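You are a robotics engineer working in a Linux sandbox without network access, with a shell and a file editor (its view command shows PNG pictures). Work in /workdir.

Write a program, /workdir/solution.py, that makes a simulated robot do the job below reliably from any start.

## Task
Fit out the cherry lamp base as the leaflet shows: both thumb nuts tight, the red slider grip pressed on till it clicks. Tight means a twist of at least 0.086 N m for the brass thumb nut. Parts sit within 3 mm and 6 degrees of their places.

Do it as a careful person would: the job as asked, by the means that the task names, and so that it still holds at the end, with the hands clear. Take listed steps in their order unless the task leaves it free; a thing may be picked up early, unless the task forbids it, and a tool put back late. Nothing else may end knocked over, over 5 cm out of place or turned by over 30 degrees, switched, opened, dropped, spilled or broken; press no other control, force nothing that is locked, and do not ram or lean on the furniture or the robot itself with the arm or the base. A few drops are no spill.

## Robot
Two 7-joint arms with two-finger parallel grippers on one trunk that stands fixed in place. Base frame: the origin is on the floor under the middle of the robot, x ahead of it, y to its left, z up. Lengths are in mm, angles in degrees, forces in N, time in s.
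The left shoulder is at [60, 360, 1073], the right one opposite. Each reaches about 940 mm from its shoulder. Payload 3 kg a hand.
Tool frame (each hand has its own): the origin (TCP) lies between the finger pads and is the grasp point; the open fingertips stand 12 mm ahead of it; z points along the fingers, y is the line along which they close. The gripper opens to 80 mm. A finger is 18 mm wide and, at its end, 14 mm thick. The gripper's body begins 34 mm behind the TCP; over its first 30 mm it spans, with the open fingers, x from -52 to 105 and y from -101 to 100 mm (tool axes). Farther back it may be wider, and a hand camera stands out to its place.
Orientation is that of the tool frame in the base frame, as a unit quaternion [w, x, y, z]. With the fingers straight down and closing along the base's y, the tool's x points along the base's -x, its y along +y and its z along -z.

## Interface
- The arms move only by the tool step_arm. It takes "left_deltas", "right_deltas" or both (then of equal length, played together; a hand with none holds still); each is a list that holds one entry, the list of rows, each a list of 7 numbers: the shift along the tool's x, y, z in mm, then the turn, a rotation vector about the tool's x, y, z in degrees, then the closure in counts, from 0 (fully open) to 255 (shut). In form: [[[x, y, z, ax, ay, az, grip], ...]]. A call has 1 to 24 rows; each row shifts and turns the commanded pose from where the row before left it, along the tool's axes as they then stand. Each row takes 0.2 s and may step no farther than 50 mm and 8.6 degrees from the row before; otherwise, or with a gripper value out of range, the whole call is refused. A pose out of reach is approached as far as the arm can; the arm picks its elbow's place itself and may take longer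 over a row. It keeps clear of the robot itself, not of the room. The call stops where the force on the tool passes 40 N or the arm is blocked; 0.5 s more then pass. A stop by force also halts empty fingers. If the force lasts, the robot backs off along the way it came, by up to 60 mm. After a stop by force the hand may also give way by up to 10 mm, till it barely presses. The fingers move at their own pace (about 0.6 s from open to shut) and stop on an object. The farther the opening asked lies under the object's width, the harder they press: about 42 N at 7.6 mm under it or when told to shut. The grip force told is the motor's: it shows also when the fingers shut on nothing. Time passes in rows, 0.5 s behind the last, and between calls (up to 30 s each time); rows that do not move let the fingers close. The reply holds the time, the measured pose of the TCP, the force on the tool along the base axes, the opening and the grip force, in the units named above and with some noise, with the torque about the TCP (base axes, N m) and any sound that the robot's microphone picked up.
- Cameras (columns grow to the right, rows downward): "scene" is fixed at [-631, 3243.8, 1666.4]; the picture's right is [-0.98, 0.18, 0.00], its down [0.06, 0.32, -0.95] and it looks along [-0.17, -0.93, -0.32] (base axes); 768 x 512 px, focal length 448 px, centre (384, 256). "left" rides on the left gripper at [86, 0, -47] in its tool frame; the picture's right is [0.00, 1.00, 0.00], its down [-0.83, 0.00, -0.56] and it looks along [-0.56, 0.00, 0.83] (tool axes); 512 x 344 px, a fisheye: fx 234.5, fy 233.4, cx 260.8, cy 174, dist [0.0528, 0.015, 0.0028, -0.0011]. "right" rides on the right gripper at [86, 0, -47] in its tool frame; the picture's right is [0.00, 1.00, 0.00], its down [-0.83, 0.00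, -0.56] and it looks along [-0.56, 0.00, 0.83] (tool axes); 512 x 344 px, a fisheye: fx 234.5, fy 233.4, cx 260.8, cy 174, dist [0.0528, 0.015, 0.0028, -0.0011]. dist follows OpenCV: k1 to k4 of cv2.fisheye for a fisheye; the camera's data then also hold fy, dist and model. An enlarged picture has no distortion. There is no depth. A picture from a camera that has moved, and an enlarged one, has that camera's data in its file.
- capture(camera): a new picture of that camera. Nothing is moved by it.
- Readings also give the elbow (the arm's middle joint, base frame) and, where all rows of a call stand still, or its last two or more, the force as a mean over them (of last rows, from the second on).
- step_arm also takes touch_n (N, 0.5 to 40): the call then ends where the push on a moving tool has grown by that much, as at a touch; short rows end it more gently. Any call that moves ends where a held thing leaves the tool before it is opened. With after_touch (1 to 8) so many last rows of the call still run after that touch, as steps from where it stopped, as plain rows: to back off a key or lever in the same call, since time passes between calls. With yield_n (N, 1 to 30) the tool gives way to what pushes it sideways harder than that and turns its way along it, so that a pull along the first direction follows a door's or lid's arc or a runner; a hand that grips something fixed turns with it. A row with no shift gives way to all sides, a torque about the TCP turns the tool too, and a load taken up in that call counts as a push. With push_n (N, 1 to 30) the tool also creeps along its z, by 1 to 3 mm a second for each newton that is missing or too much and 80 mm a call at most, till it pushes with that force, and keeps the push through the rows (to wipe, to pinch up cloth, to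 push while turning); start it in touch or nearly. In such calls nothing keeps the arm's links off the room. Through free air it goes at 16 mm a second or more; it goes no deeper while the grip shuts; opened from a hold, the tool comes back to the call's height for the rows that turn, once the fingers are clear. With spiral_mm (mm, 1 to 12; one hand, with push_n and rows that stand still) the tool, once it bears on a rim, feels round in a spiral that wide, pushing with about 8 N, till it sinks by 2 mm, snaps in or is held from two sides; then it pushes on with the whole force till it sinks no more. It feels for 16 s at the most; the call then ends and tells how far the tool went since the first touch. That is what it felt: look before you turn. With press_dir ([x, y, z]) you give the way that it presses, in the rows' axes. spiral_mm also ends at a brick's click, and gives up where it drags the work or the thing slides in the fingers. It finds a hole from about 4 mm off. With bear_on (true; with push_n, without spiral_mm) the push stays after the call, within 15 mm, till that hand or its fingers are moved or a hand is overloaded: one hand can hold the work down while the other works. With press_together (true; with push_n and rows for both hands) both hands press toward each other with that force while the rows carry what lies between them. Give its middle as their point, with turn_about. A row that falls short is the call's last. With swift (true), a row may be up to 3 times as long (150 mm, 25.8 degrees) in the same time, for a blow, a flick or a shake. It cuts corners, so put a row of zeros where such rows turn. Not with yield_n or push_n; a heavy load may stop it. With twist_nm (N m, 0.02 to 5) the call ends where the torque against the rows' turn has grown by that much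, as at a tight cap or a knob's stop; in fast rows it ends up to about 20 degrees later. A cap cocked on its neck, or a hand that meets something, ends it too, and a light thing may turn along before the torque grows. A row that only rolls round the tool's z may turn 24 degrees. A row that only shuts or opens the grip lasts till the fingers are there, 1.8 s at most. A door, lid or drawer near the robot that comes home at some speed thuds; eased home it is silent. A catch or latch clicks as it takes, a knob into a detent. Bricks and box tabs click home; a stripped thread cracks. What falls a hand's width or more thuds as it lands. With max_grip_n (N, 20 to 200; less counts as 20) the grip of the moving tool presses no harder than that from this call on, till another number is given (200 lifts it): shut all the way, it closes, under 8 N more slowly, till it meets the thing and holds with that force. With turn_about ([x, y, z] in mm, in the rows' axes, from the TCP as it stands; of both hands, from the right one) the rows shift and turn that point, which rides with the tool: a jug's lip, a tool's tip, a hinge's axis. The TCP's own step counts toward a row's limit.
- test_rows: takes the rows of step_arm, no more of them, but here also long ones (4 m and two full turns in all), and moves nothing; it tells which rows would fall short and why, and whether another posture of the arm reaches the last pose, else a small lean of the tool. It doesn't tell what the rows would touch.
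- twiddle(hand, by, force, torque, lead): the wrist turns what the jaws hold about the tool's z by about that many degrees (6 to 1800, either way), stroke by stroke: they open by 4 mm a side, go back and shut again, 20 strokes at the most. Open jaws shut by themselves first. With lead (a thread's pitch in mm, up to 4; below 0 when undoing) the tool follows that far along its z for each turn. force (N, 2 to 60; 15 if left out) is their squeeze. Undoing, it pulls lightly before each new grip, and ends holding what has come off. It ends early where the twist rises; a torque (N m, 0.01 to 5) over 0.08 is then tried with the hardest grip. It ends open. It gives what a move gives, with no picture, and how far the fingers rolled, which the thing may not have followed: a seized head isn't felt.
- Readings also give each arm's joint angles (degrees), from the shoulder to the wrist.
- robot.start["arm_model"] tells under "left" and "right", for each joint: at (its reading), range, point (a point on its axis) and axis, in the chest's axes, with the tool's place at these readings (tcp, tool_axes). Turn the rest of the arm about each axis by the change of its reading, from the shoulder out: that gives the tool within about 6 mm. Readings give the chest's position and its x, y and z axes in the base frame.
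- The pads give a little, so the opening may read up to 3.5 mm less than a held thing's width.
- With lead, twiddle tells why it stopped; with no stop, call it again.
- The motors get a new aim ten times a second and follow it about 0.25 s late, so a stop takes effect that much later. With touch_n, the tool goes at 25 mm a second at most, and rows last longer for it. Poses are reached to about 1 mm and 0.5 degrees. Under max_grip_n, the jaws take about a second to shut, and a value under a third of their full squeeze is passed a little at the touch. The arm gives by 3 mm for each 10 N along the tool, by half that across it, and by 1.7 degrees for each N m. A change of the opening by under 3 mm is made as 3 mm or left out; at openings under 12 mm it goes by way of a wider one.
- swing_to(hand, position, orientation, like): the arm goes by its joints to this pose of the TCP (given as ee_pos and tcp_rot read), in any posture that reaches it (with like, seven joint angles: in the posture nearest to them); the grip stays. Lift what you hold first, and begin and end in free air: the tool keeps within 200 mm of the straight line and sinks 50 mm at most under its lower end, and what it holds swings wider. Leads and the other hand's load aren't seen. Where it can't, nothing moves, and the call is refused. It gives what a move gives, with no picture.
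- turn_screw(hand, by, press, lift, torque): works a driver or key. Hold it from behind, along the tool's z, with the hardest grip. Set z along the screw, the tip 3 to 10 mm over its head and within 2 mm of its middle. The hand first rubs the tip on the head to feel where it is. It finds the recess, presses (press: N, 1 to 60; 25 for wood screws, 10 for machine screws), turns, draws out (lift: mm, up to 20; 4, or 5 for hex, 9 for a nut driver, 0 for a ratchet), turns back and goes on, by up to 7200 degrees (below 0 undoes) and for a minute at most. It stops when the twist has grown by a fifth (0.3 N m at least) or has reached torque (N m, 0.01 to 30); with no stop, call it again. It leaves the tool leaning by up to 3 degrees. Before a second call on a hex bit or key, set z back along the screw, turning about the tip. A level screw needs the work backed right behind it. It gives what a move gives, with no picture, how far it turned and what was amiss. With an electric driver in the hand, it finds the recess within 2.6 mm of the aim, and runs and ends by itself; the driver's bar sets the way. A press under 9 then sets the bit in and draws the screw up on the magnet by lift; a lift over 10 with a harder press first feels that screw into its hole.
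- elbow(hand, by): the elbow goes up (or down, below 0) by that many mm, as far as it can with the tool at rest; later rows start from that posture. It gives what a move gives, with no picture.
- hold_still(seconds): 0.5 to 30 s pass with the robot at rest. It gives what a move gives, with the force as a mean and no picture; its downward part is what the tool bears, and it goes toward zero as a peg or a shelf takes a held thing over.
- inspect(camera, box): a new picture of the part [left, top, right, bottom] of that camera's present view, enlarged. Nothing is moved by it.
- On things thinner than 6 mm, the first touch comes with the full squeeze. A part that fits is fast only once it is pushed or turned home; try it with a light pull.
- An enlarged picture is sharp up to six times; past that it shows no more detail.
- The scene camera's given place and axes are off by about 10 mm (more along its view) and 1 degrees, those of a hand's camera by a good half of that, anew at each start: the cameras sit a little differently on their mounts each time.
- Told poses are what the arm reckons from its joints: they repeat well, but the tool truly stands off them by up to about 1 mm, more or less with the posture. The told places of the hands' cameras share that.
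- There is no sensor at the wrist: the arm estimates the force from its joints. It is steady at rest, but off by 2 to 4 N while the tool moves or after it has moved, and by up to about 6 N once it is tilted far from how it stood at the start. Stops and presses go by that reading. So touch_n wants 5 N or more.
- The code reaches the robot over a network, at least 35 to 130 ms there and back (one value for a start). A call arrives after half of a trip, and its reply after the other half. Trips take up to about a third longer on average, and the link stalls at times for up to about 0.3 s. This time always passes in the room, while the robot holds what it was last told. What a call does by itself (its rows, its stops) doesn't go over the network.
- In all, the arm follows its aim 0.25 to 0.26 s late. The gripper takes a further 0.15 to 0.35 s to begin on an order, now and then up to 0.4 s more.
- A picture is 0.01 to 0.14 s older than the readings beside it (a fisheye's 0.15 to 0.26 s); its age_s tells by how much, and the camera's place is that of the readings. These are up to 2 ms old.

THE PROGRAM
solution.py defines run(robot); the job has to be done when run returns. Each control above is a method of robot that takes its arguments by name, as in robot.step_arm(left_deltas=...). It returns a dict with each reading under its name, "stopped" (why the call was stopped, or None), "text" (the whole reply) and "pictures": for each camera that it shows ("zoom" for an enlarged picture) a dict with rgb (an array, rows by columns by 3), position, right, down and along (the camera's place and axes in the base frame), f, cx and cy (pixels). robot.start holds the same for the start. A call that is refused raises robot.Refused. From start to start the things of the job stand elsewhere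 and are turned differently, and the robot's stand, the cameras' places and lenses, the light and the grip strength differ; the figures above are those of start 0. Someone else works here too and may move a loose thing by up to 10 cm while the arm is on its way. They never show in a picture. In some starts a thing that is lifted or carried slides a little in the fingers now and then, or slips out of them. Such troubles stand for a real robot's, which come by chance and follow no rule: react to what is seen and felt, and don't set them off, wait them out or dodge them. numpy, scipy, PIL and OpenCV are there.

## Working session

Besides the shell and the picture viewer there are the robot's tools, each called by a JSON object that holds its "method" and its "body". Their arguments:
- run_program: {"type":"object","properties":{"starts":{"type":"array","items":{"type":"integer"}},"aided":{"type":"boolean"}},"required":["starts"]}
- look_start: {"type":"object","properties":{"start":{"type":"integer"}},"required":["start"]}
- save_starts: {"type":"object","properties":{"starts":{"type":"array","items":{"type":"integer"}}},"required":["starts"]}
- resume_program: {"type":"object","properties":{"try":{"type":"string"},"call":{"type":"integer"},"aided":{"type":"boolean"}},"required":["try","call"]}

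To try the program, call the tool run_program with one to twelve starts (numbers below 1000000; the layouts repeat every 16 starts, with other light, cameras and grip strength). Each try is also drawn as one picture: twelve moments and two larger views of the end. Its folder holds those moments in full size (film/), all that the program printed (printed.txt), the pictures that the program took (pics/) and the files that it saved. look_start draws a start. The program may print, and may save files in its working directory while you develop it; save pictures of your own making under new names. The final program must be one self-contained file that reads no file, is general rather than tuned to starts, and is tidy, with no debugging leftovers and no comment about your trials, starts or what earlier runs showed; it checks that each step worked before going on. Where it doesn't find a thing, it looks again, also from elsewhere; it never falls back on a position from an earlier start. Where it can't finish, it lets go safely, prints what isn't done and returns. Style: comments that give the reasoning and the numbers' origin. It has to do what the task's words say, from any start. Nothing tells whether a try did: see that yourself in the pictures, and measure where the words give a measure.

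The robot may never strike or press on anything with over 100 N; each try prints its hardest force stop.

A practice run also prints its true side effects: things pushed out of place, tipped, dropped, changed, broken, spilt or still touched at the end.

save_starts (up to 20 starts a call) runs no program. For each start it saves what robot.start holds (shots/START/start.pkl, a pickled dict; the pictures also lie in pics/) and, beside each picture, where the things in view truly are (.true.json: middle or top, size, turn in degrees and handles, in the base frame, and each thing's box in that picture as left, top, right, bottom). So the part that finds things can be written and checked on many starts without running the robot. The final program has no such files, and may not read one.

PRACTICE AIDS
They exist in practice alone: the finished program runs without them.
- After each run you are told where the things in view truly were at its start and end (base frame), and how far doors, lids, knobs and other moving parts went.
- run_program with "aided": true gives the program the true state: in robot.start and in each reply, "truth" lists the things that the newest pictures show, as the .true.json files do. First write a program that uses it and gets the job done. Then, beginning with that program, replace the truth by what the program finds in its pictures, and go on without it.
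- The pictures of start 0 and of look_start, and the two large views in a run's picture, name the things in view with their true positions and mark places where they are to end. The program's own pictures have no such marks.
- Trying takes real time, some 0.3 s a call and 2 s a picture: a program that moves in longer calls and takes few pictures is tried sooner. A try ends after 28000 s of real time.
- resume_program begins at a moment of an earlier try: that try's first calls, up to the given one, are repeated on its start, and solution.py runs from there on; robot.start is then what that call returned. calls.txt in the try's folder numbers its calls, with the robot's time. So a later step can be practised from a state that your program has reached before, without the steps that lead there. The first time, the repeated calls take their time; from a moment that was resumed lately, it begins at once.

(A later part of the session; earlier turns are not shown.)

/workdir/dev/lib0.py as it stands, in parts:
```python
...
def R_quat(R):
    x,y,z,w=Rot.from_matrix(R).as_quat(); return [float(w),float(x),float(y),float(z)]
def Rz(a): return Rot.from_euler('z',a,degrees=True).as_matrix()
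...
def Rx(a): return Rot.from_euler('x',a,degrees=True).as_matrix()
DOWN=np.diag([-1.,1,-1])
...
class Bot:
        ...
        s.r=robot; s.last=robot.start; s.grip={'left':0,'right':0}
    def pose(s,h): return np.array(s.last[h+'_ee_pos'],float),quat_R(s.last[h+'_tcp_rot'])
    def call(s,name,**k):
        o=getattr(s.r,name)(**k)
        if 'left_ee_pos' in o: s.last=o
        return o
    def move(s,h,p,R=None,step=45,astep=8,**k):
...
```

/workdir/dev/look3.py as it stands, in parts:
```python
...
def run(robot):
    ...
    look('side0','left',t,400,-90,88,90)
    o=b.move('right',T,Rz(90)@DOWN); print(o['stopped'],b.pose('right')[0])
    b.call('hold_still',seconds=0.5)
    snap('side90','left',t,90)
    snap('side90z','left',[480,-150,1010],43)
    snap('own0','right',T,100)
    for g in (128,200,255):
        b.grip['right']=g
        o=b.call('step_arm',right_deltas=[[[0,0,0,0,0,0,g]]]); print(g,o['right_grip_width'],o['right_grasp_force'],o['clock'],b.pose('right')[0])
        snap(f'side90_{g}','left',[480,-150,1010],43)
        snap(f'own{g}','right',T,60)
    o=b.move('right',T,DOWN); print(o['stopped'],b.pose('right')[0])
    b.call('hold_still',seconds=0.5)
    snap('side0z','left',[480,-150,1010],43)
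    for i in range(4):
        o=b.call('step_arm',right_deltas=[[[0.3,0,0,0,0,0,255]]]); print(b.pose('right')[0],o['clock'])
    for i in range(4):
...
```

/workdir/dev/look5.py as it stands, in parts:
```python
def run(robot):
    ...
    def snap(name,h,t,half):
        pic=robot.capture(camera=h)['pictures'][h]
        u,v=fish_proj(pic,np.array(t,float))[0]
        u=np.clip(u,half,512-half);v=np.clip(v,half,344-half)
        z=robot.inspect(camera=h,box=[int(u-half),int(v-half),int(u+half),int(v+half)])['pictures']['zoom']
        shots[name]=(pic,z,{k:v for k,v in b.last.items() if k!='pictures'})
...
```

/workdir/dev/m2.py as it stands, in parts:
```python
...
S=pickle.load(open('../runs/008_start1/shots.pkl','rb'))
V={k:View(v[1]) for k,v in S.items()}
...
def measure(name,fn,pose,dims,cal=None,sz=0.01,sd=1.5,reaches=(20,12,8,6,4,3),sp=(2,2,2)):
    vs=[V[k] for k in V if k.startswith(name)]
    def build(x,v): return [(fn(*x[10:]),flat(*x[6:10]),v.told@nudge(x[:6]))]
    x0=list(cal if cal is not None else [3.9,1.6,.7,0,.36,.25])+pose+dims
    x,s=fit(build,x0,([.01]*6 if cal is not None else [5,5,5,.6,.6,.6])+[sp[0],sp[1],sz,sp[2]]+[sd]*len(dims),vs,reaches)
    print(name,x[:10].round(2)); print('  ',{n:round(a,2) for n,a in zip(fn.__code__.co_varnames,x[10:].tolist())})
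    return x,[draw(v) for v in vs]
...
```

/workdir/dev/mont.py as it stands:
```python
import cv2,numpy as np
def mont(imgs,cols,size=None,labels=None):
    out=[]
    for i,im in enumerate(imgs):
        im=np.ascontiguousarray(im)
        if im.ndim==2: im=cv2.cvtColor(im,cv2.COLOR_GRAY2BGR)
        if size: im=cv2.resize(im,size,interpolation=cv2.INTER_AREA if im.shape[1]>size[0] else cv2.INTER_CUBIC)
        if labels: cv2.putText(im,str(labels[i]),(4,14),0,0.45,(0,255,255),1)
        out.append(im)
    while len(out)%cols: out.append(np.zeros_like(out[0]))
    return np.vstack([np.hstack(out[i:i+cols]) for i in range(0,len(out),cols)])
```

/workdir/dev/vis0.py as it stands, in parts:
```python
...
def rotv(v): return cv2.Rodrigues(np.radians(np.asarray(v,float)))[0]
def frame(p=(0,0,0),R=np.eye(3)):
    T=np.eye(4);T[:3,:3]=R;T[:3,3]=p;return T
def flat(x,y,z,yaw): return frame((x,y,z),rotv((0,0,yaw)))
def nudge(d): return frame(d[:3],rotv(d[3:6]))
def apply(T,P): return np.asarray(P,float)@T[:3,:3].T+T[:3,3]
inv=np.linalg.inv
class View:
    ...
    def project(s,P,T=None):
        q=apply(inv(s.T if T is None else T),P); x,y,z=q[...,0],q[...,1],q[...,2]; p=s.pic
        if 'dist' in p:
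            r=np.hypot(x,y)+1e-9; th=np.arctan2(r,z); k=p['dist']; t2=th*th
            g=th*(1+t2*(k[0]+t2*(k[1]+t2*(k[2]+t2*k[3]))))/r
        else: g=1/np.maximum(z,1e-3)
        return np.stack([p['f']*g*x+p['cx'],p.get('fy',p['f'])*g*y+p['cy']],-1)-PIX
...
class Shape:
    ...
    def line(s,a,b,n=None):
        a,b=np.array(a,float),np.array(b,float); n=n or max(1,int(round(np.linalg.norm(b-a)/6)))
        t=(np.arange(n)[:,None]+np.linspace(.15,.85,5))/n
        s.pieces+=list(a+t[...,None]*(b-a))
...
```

View /workdir/dev/v.png

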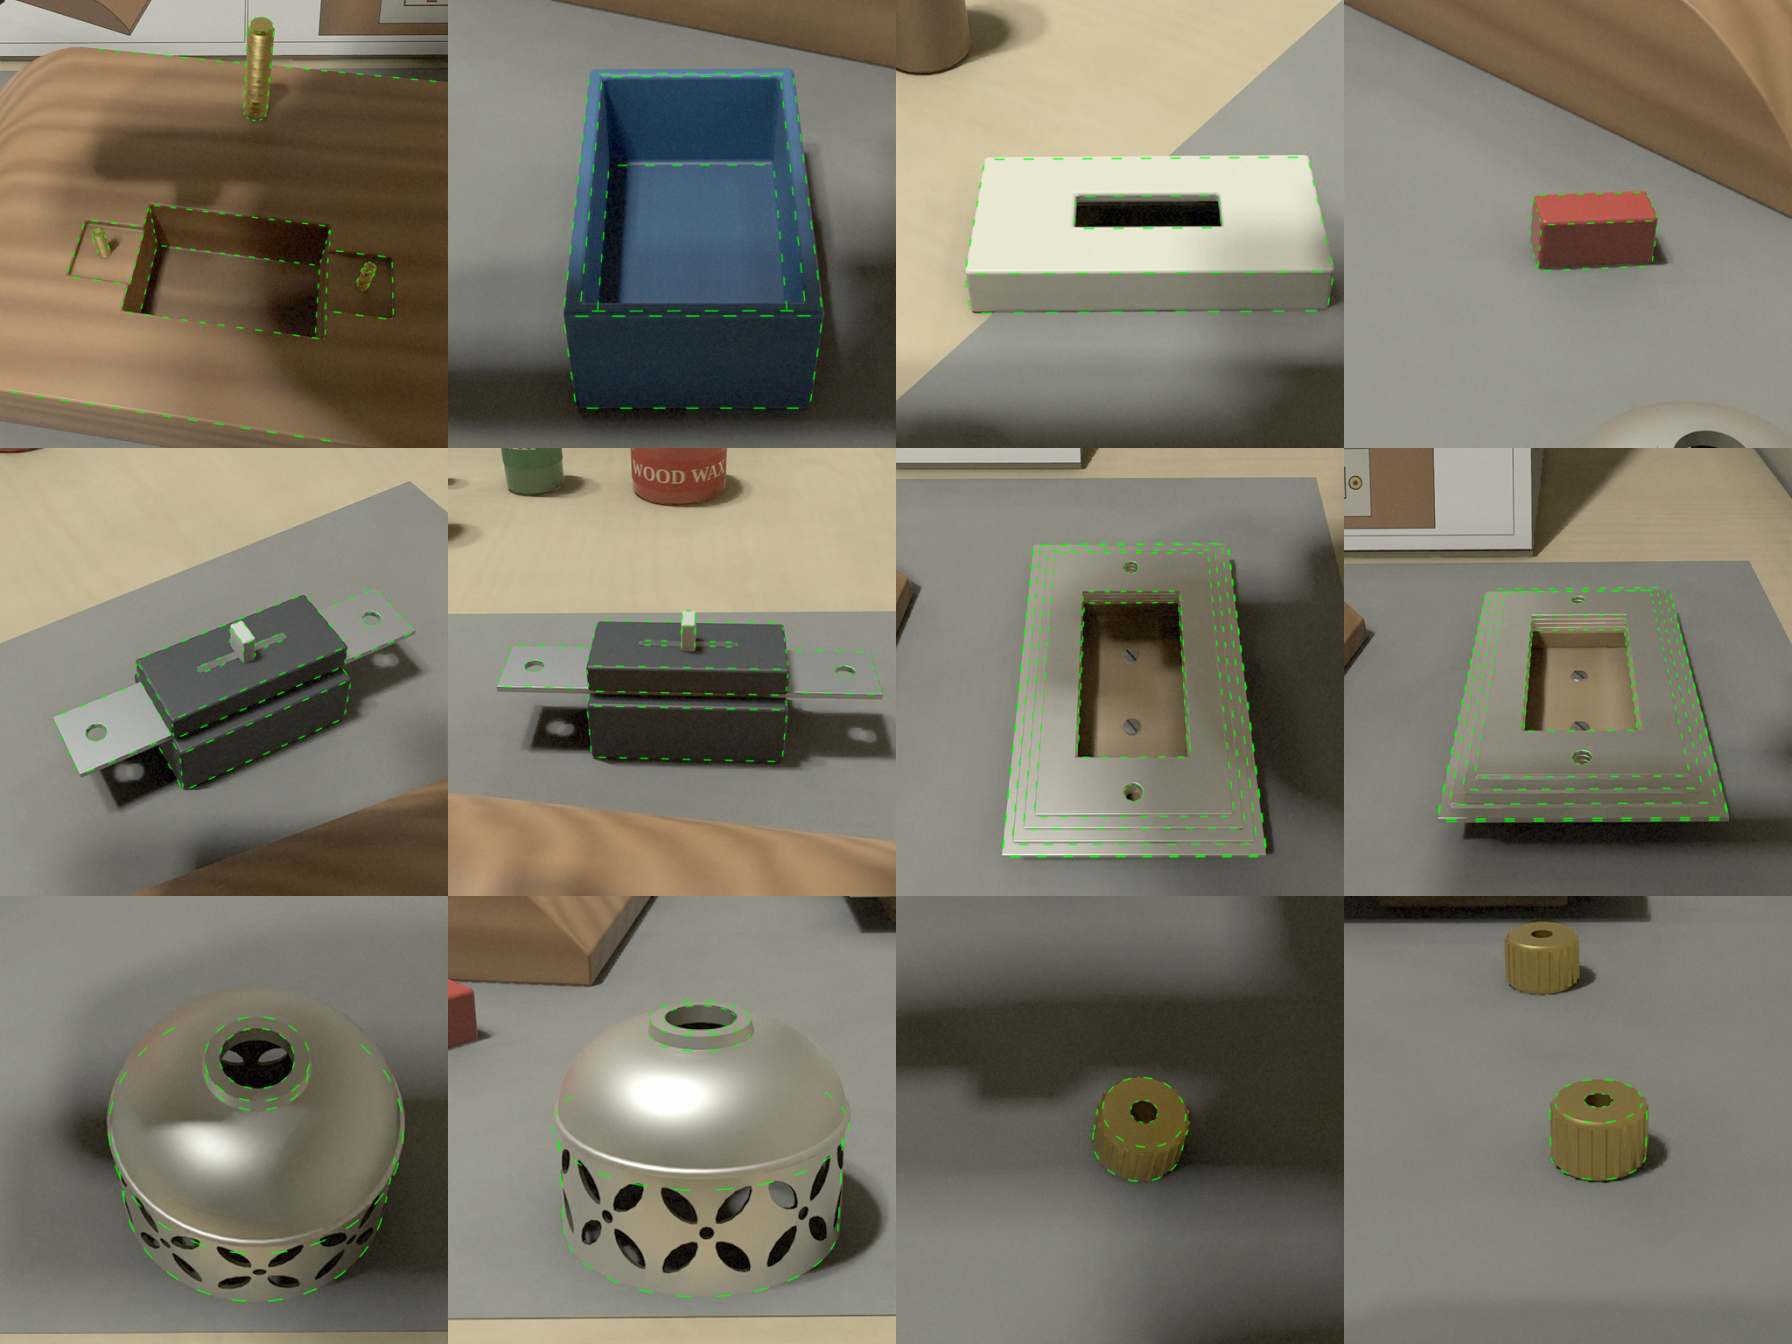

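```bash
cd /workdir/dev
cat > m3.py <<'EOF'
from m2 import *
import glob
def qT(p,q): return frame(p,Rot.from_quat([q[1],q[2],q[3],q[0]]).as_matrix())
M=[inv(qT(v[2]['right_ee_pos'],v[2]['right_tcp_rot']))@View(v[1]).told for v in S.values()]
print(np.mean(M,0).round(4),np.std(M,0).round(4))
for h in('left','right'):
  M2=[]
  for s in range(16):
    d=pickle.load(open(f'../shots/{s}/start.pkl','rb')); M2.append(inv(qT(d[h+'_ee_pos'],d[h+'_tcp_rot']))@View(d['pictures'][h]).told)
  print(np.mean(M2,0).round(4)[:3],np.std(M2,0).round(4)[:3])
MOUNT=np.mean(M,0)
cal=[4,1.56,.81,-.07,.33,.29]
ims=[]
for k in('own255','own128'):
    v=V[k]; C=MOUNT@nudge(cal)
    im=cv2.resize(np.ascontiguousarray((255*(v.rgb[...,::-1]/255.)**0.5).astype(np.uint8)),None,fx=1,fy=1)
    # rectify on the plane x=9 of the tool
    y,z=np.meshgrid(np.arange(45,-45,-.1),np.arange(-35,20,.1))
    uv=v.project(np.stack([9+0*y,y,z],-1),C).astype(np.float32)
    r=cv2.remap(im,uv,None,cv2.INTER_CUBIC)
    for a in range(-40,41,10): cv2.line(r,(450-a*10,540),(450-a*10,550),(0,255,255)); cv2.putText(r,str(a),(440-a*10,535),0,.4,(0,255,255))
    for a in range(-30,20,5): cv2.line(r,(0,350+a*10),(10,350+a*10),(0,255,255)); cv2.putText(r,str(a),(12,354+a*10),0,.4,(0,255,255))
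    ims.append(r); print(k,S[k][2]['right_grip_width'])
cv2.imwrite('v.png',np.hstack(ims))
x,im=measure('liner',liner,[630,-115,740.3,-169],[33.4,21.4,26.7,30.6,18.6,2.5],cal,sz=.3,sd=.4,reaches=(4,3,3))
x,im=measure('dome',dome,[561.3,-325.3,740.3,0],[23.5,22,23.7,8,37,5.75,34.7],cal,sz=.3,sd=1,reaches=(8,6,4,3,3))
# plan view of the bench from the high fisheye picture
v=View(S['base_0_34_330'][0]); v.mount=nudge(cal)
X,Y=np.meshgrid(np.arange(1100,450,-1.),np.arange(300,-650,-1.),indexing='ij')
r=cv2.remap(v.rgb[...,::-1],v.project(np.stack([X,Y,740.3+0*X],-1)).astype(np.float32),None,cv2.INTER_CUBIC)
for a in range(-600,300,50): cv2.line(r,(300-a,640),(300-a,650),(0,255,255)); cv2.putText(r,str(a),(285-a,635),0,.35,(0,255,255))
for a in range(500,1100,50): cv2.line(r,(940,1100-a),(950,1100-a),(0,255,255)); cv2.putText(r,str(a),(905,1104-a),0,.35,(0,255,255))
cv2.imwrite('v2.png',r)
EOF
python3 m3.py
```

```text
[[ -0.001   -0.8264  -0.5631  85.0608]
 [  1.      -0.0016   0.0005  -0.8718]
 [ -0.0013  -0.5631   0.8264 -48.063 ]
 [  0.       0.       0.       1.    ]] [[0.0009 0.0008 0.0011 0.1466]
 [0.     0.0009 0.0009 0.1598]
 [0.001  0.0011 0.0008 0.1828]
 [0.     0.     0.     0.    ]]
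[[ -0.      -0.827   -0.5621  85.225 ]
 [  1.      -0.      -0.       0.5384]
 [  0.      -0.5621   0.827  -48.7733]] [[0.0012 0.0006 0.0009 0.3289]
 [0.     0.0014 0.0008 0.1356]
 [0.0011 0.0009 0.0006 0.2791]]
[[ -0.0001  -0.827   -0.5622  85.1244]
 [  1.      -0.      -0.0002  -0.9133]
 [  0.0001  -0.5622   0.827  -48.0121]] [[0.0011 0.0006 0.0009 0.1655]
 [0.     0.0011 0.0011 0.1329]
 [0.001  0.0009 0.0006 0.1285]]
own255 0.0
own128 40.0
liner [   4.      1.56    0.81   -0.08    0.34    0.29  630.33 -114.46  740.61 -169.07]
   {'hx': 33.6, 'hy': 21.23, 'h': 26.12, 'ix': 30.5, 'iy': 18.56, 'fl': 1.87}
dome [   4.      1.56    0.81   -0.06    0.33    0.29  561.42 -325.33  740.02    0.01]
   {'r': 23.69, 'h1': 22.55, 'r1': 23.99, 'rc': 8.1, 'h2': 37.19, 'rh': 5.76, 'h3': 34.76}
```

View /workdir/dev/v.png

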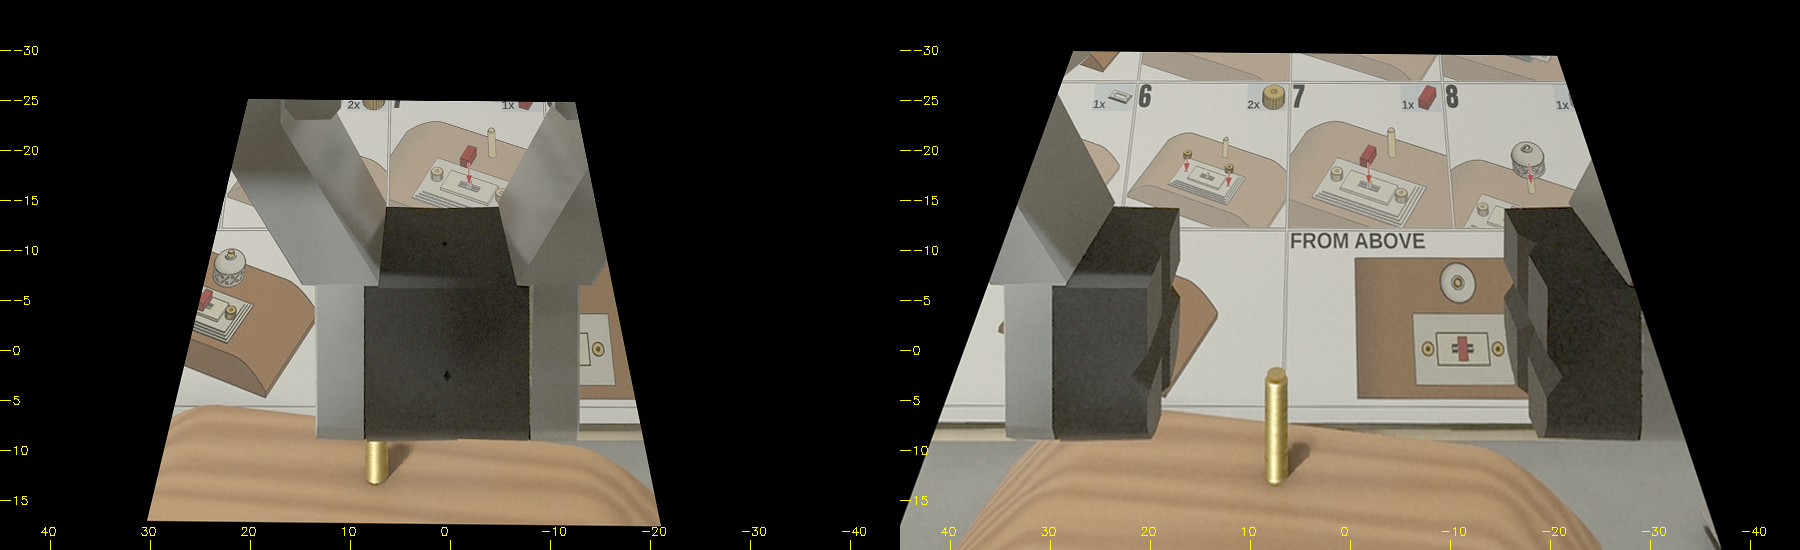

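View /workdir/dev/v2.png

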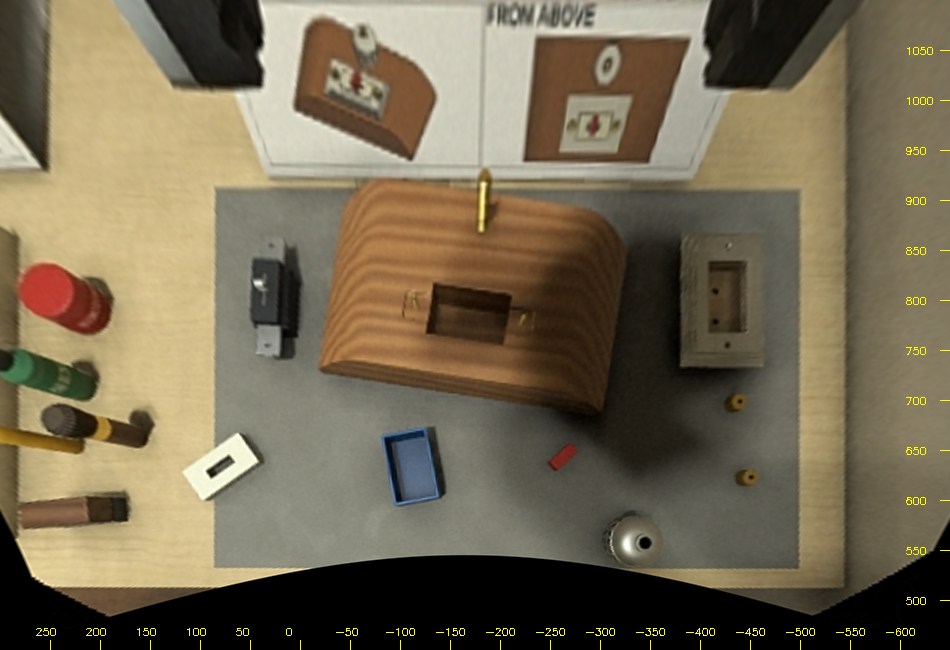

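```bash
cd /workdir
cat > dev/look6.py <<'EOF'
def run(robot):
    b=Bot(robot)
    log=[]
    def rep(t,o=None):
        l=b.last; print(t,l['clock'],l['right_ee_pos'],l['right_joint angles'],l['right_elbow'],l['stopped'] or ''); log.append({k:v for k,v in l.items() if k!='pictures'})
    b.move('left',[400,450,1080])
    b.move('right',[650,-200,1000]); rep('at')
    for i in range(2):
        b.call('step_arm',right_deltas=[[[0,0,0,0,0,-22.5,0]]*2]); rep('roll24')
    for i in range(2):
        b.call('step_arm',right_deltas=[[[0,0,0,0,0,7.5,0]]*6]); rep('roll8')
    R=b.pose('right')[1]
    b.move('right',[700,-150,950],Rz(90)@R); rep('mixed')
    o=b.call('elbow',hand='right',by=100); rep('elbow'); print(o['text'][:200])
    b.move('right',[600,-400,950]); rep('shift')
    b.move('right',[800,-100,950]); rep('shift')
    b.move('right',[550,0,950]); rep('shift')
    b.move('right',[650,-300,950]); rep('shift')
    b.move('right',[650,-300,950],Rx(20)@b.pose('right')[1]); rep('lean')
    o=b.call('swing_to',hand='right',position=[700,-200,950],orientation=R_quat(Rz(-60)@DOWN),like=[14,30,0,90,0,60,74]); rep('swing'); print(o['text'][:200])
    o=b.call('swing_to',hand='right',position=[700,-200,950],orientation=R_quat(Rz(90)@DOWN),like=[14,30,0,90,0,60,-76]); rep('swing')
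    o=b.call('swing_to',hand='right',position=[700,-200,950],orientation=R_quat(Rz(90)@DOWN),like=[34,30,-35,90,20,60,-76]); rep('swing same pose')
    b.move('right',[700,-200,880]); rep('down')
    b.move('right',[750,-200,950]); rep('up')
    o=b.call('swing_to',hand='right',position=[705,-200,950],orientation=R_quat(Rz(180)@DOWN),like=[14,30,0,90,0,60,-166]); rep('swing')
    o=b.call('swing_to',hand='right',position=[705,-203,950],orientation=R_quat(Rz(180)@DOWN),like=[14,30,0,90,0,60,-166]); rep('swing small')
    pickle.dump((robot.start['arm_model'],log),open('log.pkl','wb'))
EOF
cat dev/lib0.py dev/look6.py > solution.py
```

```text
(no output)
```

{"method": "run_program", "body": {"starts": [2]}}

```text
start 2: the program ran to its end; ended at 42 s after 20 calls; force stops 0; side effects: none; picture: runs/009_start2/film.png
truly, at the start (base frame, mm): cherry lamp base middle [811.0, -231.0, 785.0], turned -83.0 degrees; pocket liner middle [844.0, 46.0, 753.0], turned 101.0 degrees; dimmer module middle [623.0, 6.0, 760.0], turned 74.0 degrees; dimmer insert middle [589.0, -130.0, 745.0], turned -35.0 degrees; stepped switch plate middle [792.0, -462.0, 756.0], turned 0.0 degrees; pierced dome middle [568.0, -324.0, 758.0], turned 24.0 degrees; brass thumb nut middle [639.0, -194.0, 745.0], turned 15.0 degrees; brass thumb nut middle [656.0, -454.0, 745.0], turned -132.0 degrees; slider grip middle [625.0, -496.0, 746.0], turned 99.0 degrees; small buffing block middle [587.0, 150.0, 758.0], turned -84.0 degrees; dusting brush middle [662.0, 110.0, 775.0], turned -90.0 degrees; filler wax stick middle [652.0, 170.0, 771.0], turned -90.0 degrees; sealed polish flask middle [712.0, 165.0, 776.0], turned -90.0 degrees; sealed wax pot middle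 [787.0, 160.0, 757.0], turned -90.0 degrees; care caddy middle [711.0, 325.0, 755.0], turned -90.0 degrees
truly, at the end (base frame, mm): cherry lamp base middle [811.0, -231.0, 785.0], turned -83.0 degrees; pocket liner middle [844.0, 46.0, 753.0], turned 101.0 degrees; dimmer module middle [623.0, 6.0, 760.0], turned 74.0 degrees; dimmer insert middle [589.0, -130.0, 745.0], turned -35.0 degrees; stepped switch plate middle [792.0, -462.0, 756.0], turned 0.0 degrees; pierced dome middle [568.0, -324.0, 758.0], turned 24.0 degrees; brass thumb nut middle [639.0, -194.0, 745.0], turned 15.0 degrees; brass thumb nut middle [656.0, -454.0, 745.0], turned -132.0 degrees; slider grip middle [625.0, -496.0, 746.0], turned 99.0 degrees; leaflet middle [1021.0, -240.0, 873.0], turned -90.0 degrees; dusting brush middle [662.0, 110.0, 775.0], turned -90.0 degrees; sealed polish flask middle [712.0, 165.0, 776.0], turned -90.0 degrees; filler wax stick middle [652.0, 170.0, 771.0], turned -90.0 degrees; small buffing block middle [587.0, 150.0, 758.0], turned -84.0 degrees; sealed wax pot middle [787.0, 160.0, 757.0], turned -90.0 degrees
at 4.6 [649.6, -199.5, 1000.1] [3.8, 15.3, 12.2, 109.6, -3.9, 55.8, 17.7] [220.0, -332.0, 1357.0] 
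roll24 5.6 [650.0, -200.5, 999.6] [-0.5, 15.5, 16.8, 109.7, -5.4, 55.7, -26.9] [220.9, -338.1, 1356.1] 
roll24 6.6 [650.2, -199.1, 1000.1] [-4.8, 15.9, 21.5, 109.6, -7.1, 55.8, -70.5] [222.8, -343.2, 1355.9] 
roll8 8.4 [650.4, -199.7, 1000.0] [0.0, 15.5, 16.2, 109.7, -5.1, 55.6, -26.4] [221.0, -337.2, 1356.1] 
roll8 10.2 [650.6, -200.1, 999.9] [4.6, 15.1, 11.2, 109.8, -3.5, 55.4, 17.4] [219.1, -330.9, 1356.9] 
mixed 13.2 [699.8, -150.2, 949.1] [-0.9, 30.8, 22.4, 96.0, -13.8, 56.2, -63.7] [288.0, -331.9, 1305.1] 
elbow 14.5 [699.4, -149.5, 949.0] [14.9, 28.8, 3.9, 96.5, -2.5, 55.0, -70.2] [275.2, -297.0, 1310.1] 
clock: 14.5
left_ee_pos: [400.2, 449.6, 1079.5]
left_tcp_rot: [0.001, 0.0, 1.0, 0.0]
left_force: [0.3, -0.6, 1.7]
left_ft_torque: [-0.05, -0.14, 0.04]
left_grip_width: 80.1
left_grasp_force: 0.0
left_
shift 17.1 [602.7, -399.7, 949.3] [-2.0, 8.7, -2.2, 126.8, 0.4, 44.8, -94.5] [189.0, -368.0, 1373.1] 
shift 19.3 [799.7, -99.6, 951.1] [17.8, 55.1, 3.1, 51.1, -2.6, 74.3, -69.7] [350.0, -262.0, 1186.2] 
shift 21.1 [550.2, -1.6, 948.0] [27.9, 18.4, 8.7, 113.2, -3.7, 48.8, -51.3] [211.1, -266.3, 1347.0] 
shift 23.9 [650.6, -300.2, 949.9] [9.1, 16.1, -3.5, 116.1, 1.3, 48.1, -85.1] [226.1, -339.0, 1353.8] 
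lean 25.1 [650.0, -299.1, 950.0] [-0.5, 16.3, 2.0, 116.6, 26.1, 49.6, -106.2] [228.0, -358.0, 1353.0] 
swing 30.1 [700.1, -199.8, 950.1] [18.2, 26.4, -4.8, 100.2, 2.8, 53.4, 72.3] [266.0, -299.0, 1319.1] 
clock: 30.1
left_ee_pos: [400.2, 449.5, 1079.7]
left_tcp_rot: [0.001, 0.0, 1.0, 0.0]
left_force: [1.4, -1.4, 0.8]
left_ft_torque: [0.02, 0.08, 0.08]
left_grip_width: 80.1
left_grasp_force: 0.0
left_jo
swing 34.4 [700.1, -199.7, 949.9] [9.8, 26.5, 4.8, 100.1, -2.7, 53.7, -74.3] [270.0, -316.8, 1319.2] 
swing same pose 36.0 [699.6, -199.6, 950.1] [37.7, 29.0, -27.0, 100.0, 15.6, 54.7, -85.5] [255.0, -256.9, 1313.9] 
down 37.1 [699.7, -200.1, 879.8] [35.2, 35.0, -23.7, 101.4, 18.2, 47.4, -87.1] [277.9, -247.1, 1289.1] 
up 38.1 [750.3, -200.0, 950.1] [33.1, 37.9, -25.7, 85.4, 17.7, 60.8, -86.6] [291.0, -252.0, 1276.1] 
swing 40.7 [705.1, -199.5, 950.0] [12.6, 27.1, 1.6, 99.0, -0.8, 53.7, -165.4] [272.1, -309.9, 1317.1] 
swing small 41.6 [705.3, -203.2, 949.8] [12.3, 27.0, 1.5, 99.2, -0.8, 53.7, -165.8] [272.0, -311.1, 1317.1]
```

```bash
cd /workdir; cat $(ls -d runs/* | tail -1)/printed.txt | head -12
```

```text
at 4.6 [649.6, -199.5, 1000.1] [3.8, 15.3, 12.2, 109.6, -3.9, 55.8, 17.7] [220.0, -332.0, 1357.0] 
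roll24 5.6 [650.0, -200.5, 999.6] [-0.5, 15.5, 16.8, 109.7, -5.4, 55.7, -26.9] [220.9, -338.1, 1356.1] 
roll24 6.6 [650.2, -199.1, 1000.1] [-4.8, 15.9, 21.5, 109.6, -7.1, 55.8, -70.5] [222.8, -343.2, 1355.9] 
roll8 8.4 [650.4, -199.7, 1000.0] [0.0, 15.5, 16.2, 109.7, -5.1, 55.6, -26.4] [221.0, -337.2, 1356.1] 
roll8 10.2 [650.6, -200.1, 999.9] [4.6, 15.1, 11.2, 109.8, -3.5, 55.4, 17.4] [219.1, -330.9, 1356.9] 
mixed 13.2 [699.8, -150.2, 949.1] [-0.9, 30.8, 22.4, 96.0, -13.8, 56.2, -63.7] [288.0, -331.9, 1305.1] 
elbow 14.5 [699.4, -149.5, 949.0] [14.9, 28.8, 3.9, 96.5, -2.5, 55.0, -70.2] [275.2, -297.0, 1310.1] 
clock: 14.5
left_ee_pos: [400.2, 449.6, 1079.5]
left_tcp_rot: [0.001, 0.0, 1.0, 0.0]
left_force: [0.3, -0.6, 1.7]
left_ft_torque: [-0.05, -0.14, 0.04]
```

```bash
cd /workdir/dev; cat > k1.py <<'EOF'
import pickle,numpy as np
from vis0 import *
np.set_printoptions(suppress=True,linewidth=150,precision=1)
am,log=pickle.load(open('../runs/009_start2/log.pkl','rb'))
m=am['right']; q0=np.array(m['at']);pt=np.array(m['point'])+[0,0,1073];ax=np.array(m['axis']);ax/=np.linalg.norm(ax,axis=1,keepdims=True)
print(np.array(m['tool_axes']))
T0=frame(np.array(m['tcp'])+[0,0,1073],np.array(m['tool_axes']).T)
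def fk(q):
    T=np.eye(4);P=[];A=[]
    for i in range(7):
        P.append(apply(T,pt[i]));A.append(T[:3,:3]@ax[i])
        R=rotv(ax[i]*(q[i]-q0[i])); T=T@frame(pt[i]-R@pt[i],R)
    return T@T0,np.array(P),np.array(A)
def qT(p,q): return frame(p,Rot.from_quat([q[1],q[2],q[3],q[0]]).as_matrix())
def follow(q,A,B,n=12):
    rv=Rot.from_matrix(A[:3,:3].T@B[:3,:3]).as_rotvec(degrees=True)
    for t in np.linspace(0,1,n+1)[1:]:
        G=frame(A[:3,3]+t*(B[:3,3]-A[:3,3]),A[:3,:3]@rotv(rv*t))
        for k in range(3):
            T,P,Ax=fk(q); J=np.vstack([np.cross(Ax,T[:3,3]-P).T/1000,Ax.T])
            e=np.r_[(G[:3,3]-T[:3,3])/1000,Rot.from_matrix(G[:3,:3]@T[:3,:3].T).as_rotvec()]
            q=q+np.degrees(J.T@np.linalg.solve(J@J.T+1e-4*np.eye(6),e))
    return q
for a,b in zip(log,log[1:]):
    T,P,_=fk(b['right_joint angles']); B=qT(b['right_ee_pos'],b['right_tcp_rot'])
    q=follow(np.array(a['right_joint angles']),qT(a['right_ee_pos'],a['right_tcp_rot']),B)
    print(T[:3,3]-B[:3,3],P[3]-b['right_elbow'],q-b['right_joint angles'])
EOF
python3 k1.py
```

```text
[[-1. -0.  0.]
 [-0.  1.  0.]
 [-0.  0. -1.]]
[-0.1  0.6  0.1] [-0.1  0.5  0.3] [-0.3  0.   0.3  0.  -0.1 -0.1  0. ]
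[ 0.  -0.3  0.3] [-0.4 -0.1 -0. ] [-0.3  0.1  0.3 -0.  -0.1  0.1  0. ]
[-0.2 -0.5 -0.6] [-0.2  0.2  0.2] [-0.2 -0.   0.2 -0.  -0.  -0.  -0. ]
[-0.1 -0.8  0. ] [-0.4 -0.3  0.1] [-0.1  0.1  0.2 -0.1  0.   0.  -0.1]
[-0.1 -0.1 -0.1] [-0.2 -0.3  0.3] [-0.4  0.1  0.4  0.  -0.2 -0.1  0.1]
[-0.5 -0.1 -0.2] [0.2 0.1 0.1] [-15.7   1.9  18.5  -0.4 -11.3   1.    6.9]
[0.1 0.  0.1] [ 0.1  0.3 -0.2] [ 0.9  0.  -0.9 -0.   0.2  0.  -0.3]
[ 0.2  0.1 -0.2] [ 0.3 -0.1  0. ] [-0.5 -0.1  0.9  0.3 -0.8 -0.1  0.3]
[ 0.1 -0.4  0. ] [-0.3  0.2  0.1] [ 1.1 -0.  -1.1 -0.   0.5 -0.1 -0.4]
[ 0.2 -0.3 -0.2] [-0.6  0.4 -0. ] [-1.9 -0.   2.1 -0.  -0.7  0.1  0.5]
[-0.1 -0.7 -0.4] [-0.1 -0.6  0.2] [ 0.3 -0.  -0.2 -0.   0.   0.   0. ]
[ 0.5 -0.7  0.4] [-0.4 -0.7  0.4] [ 14.9   1.7 -16.9  -0.2   9.7   0.8  -5.8]
[-0.3 -0.4 -0.2] [ 0.3  0.1 -0.1] [-12.1   1.2  13.8  -0.2  -7.9   0.5   4.8]
[-0.2  0.2 -0.1] [ 0.   0.2 -0.2] [-27.9  -2.7  31.8   0.4 -18.3  -1.5  11.3]
[-0.  -0.1 -0.5] [-0.1  0.1 -0.6] [ 0.9  0.2 -1.   0.   0.7  0.1 -0.4]
[-0.1  0.5  0.5] [0.3 0.  0.6] [-0.9 -0.2  1.2  0.  -0.8 -0.1  0.5]
[0.1 0.6 0.5] [-0.4 -0.5 -0.4] [ 11.5   0.5 -13.2  -0.1   7.5   0.3  -4.6]
[-0.1 -0.4  0.3] [-0.4 -0.6  0. ] [-0.   0.   0.  -0.   0.  -0.1 -0.1]
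```

```bash
cd /workdir/dev
cat > m4.py <<'EOF'
from m2 import *
def qT(p,q): return frame(p,Rot.from_quat([q[1],q[2],q[3],q[0]]).as_matrix())
MOUNT=np.mean([inv(qT(v[2]['right_ee_pos'],v[2]['right_tcp_rot']))@View(v[1]).told for v in S.values()],0)
cal=[4,1.56,.81,-.07,.33,.29]
ims=[]
for k,y0 in(('own0',70),('own0',-25),('own128',50)):
    v=V[k]; C=MOUNT@nudge(cal)
    im=np.ascontiguousarray((255*(v.rgb[...,::-1]/255.)**0.5).astype(np.uint8))
    y,z=np.meshgrid(np.arange(y0,y0-45,-.1),np.arange(-30,15,.1))
    r=cv2.remap(im,v.project(np.stack([9+0*y,y,z],-1),C).astype(np.float32),None,cv2.INTER_CUBIC)
    for a in range(y0,y0-45,-5): cv2.line(r,((y0-a)*10,440),((y0-a)*10,450),(0,255,255)); cv2.putText(r,str(a),((y0-a)*10,435),0,.4,(0,255,255))
    ims.append(r)
# base front face, rectified
v=V['base_0_34_330']; v.mount=nudge(cal); B=flat(759.15,-167.83,786.04,-98.76)
x,z=np.meshgrid(np.arange(-150,150,.222),np.arange(10,-55,-.222))
r=cv2.remap(np.ascontiguousarray((255*(v.rgb[...,::-1]/255.)**0.5).astype(np.uint8)),v.project(apply(B,np.stack([x,-53.8+0*x,z],-1))).astype(np.float32),None,cv2.INTER_CUBIC)[:,:1350]
for a in range(-140,150,20): cv2.line(r,(int((a+150)/.222),0),(int((a+150)/.222),15),(0,255,255)); cv2.putText(r,str(a),(int((a+150)/.222),28),0,.4,(0,255,255))
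for a in range(0,-55,-10): cv2.line(r,(0,int((10-a)/.222)),(15,int((10-a)/.222)),(0,255,255))
cv2.imwrite('v.png',np.vstack([np.hstack(ims),r]))
EOF
python3 m4.py
```

```text
(no output)
```

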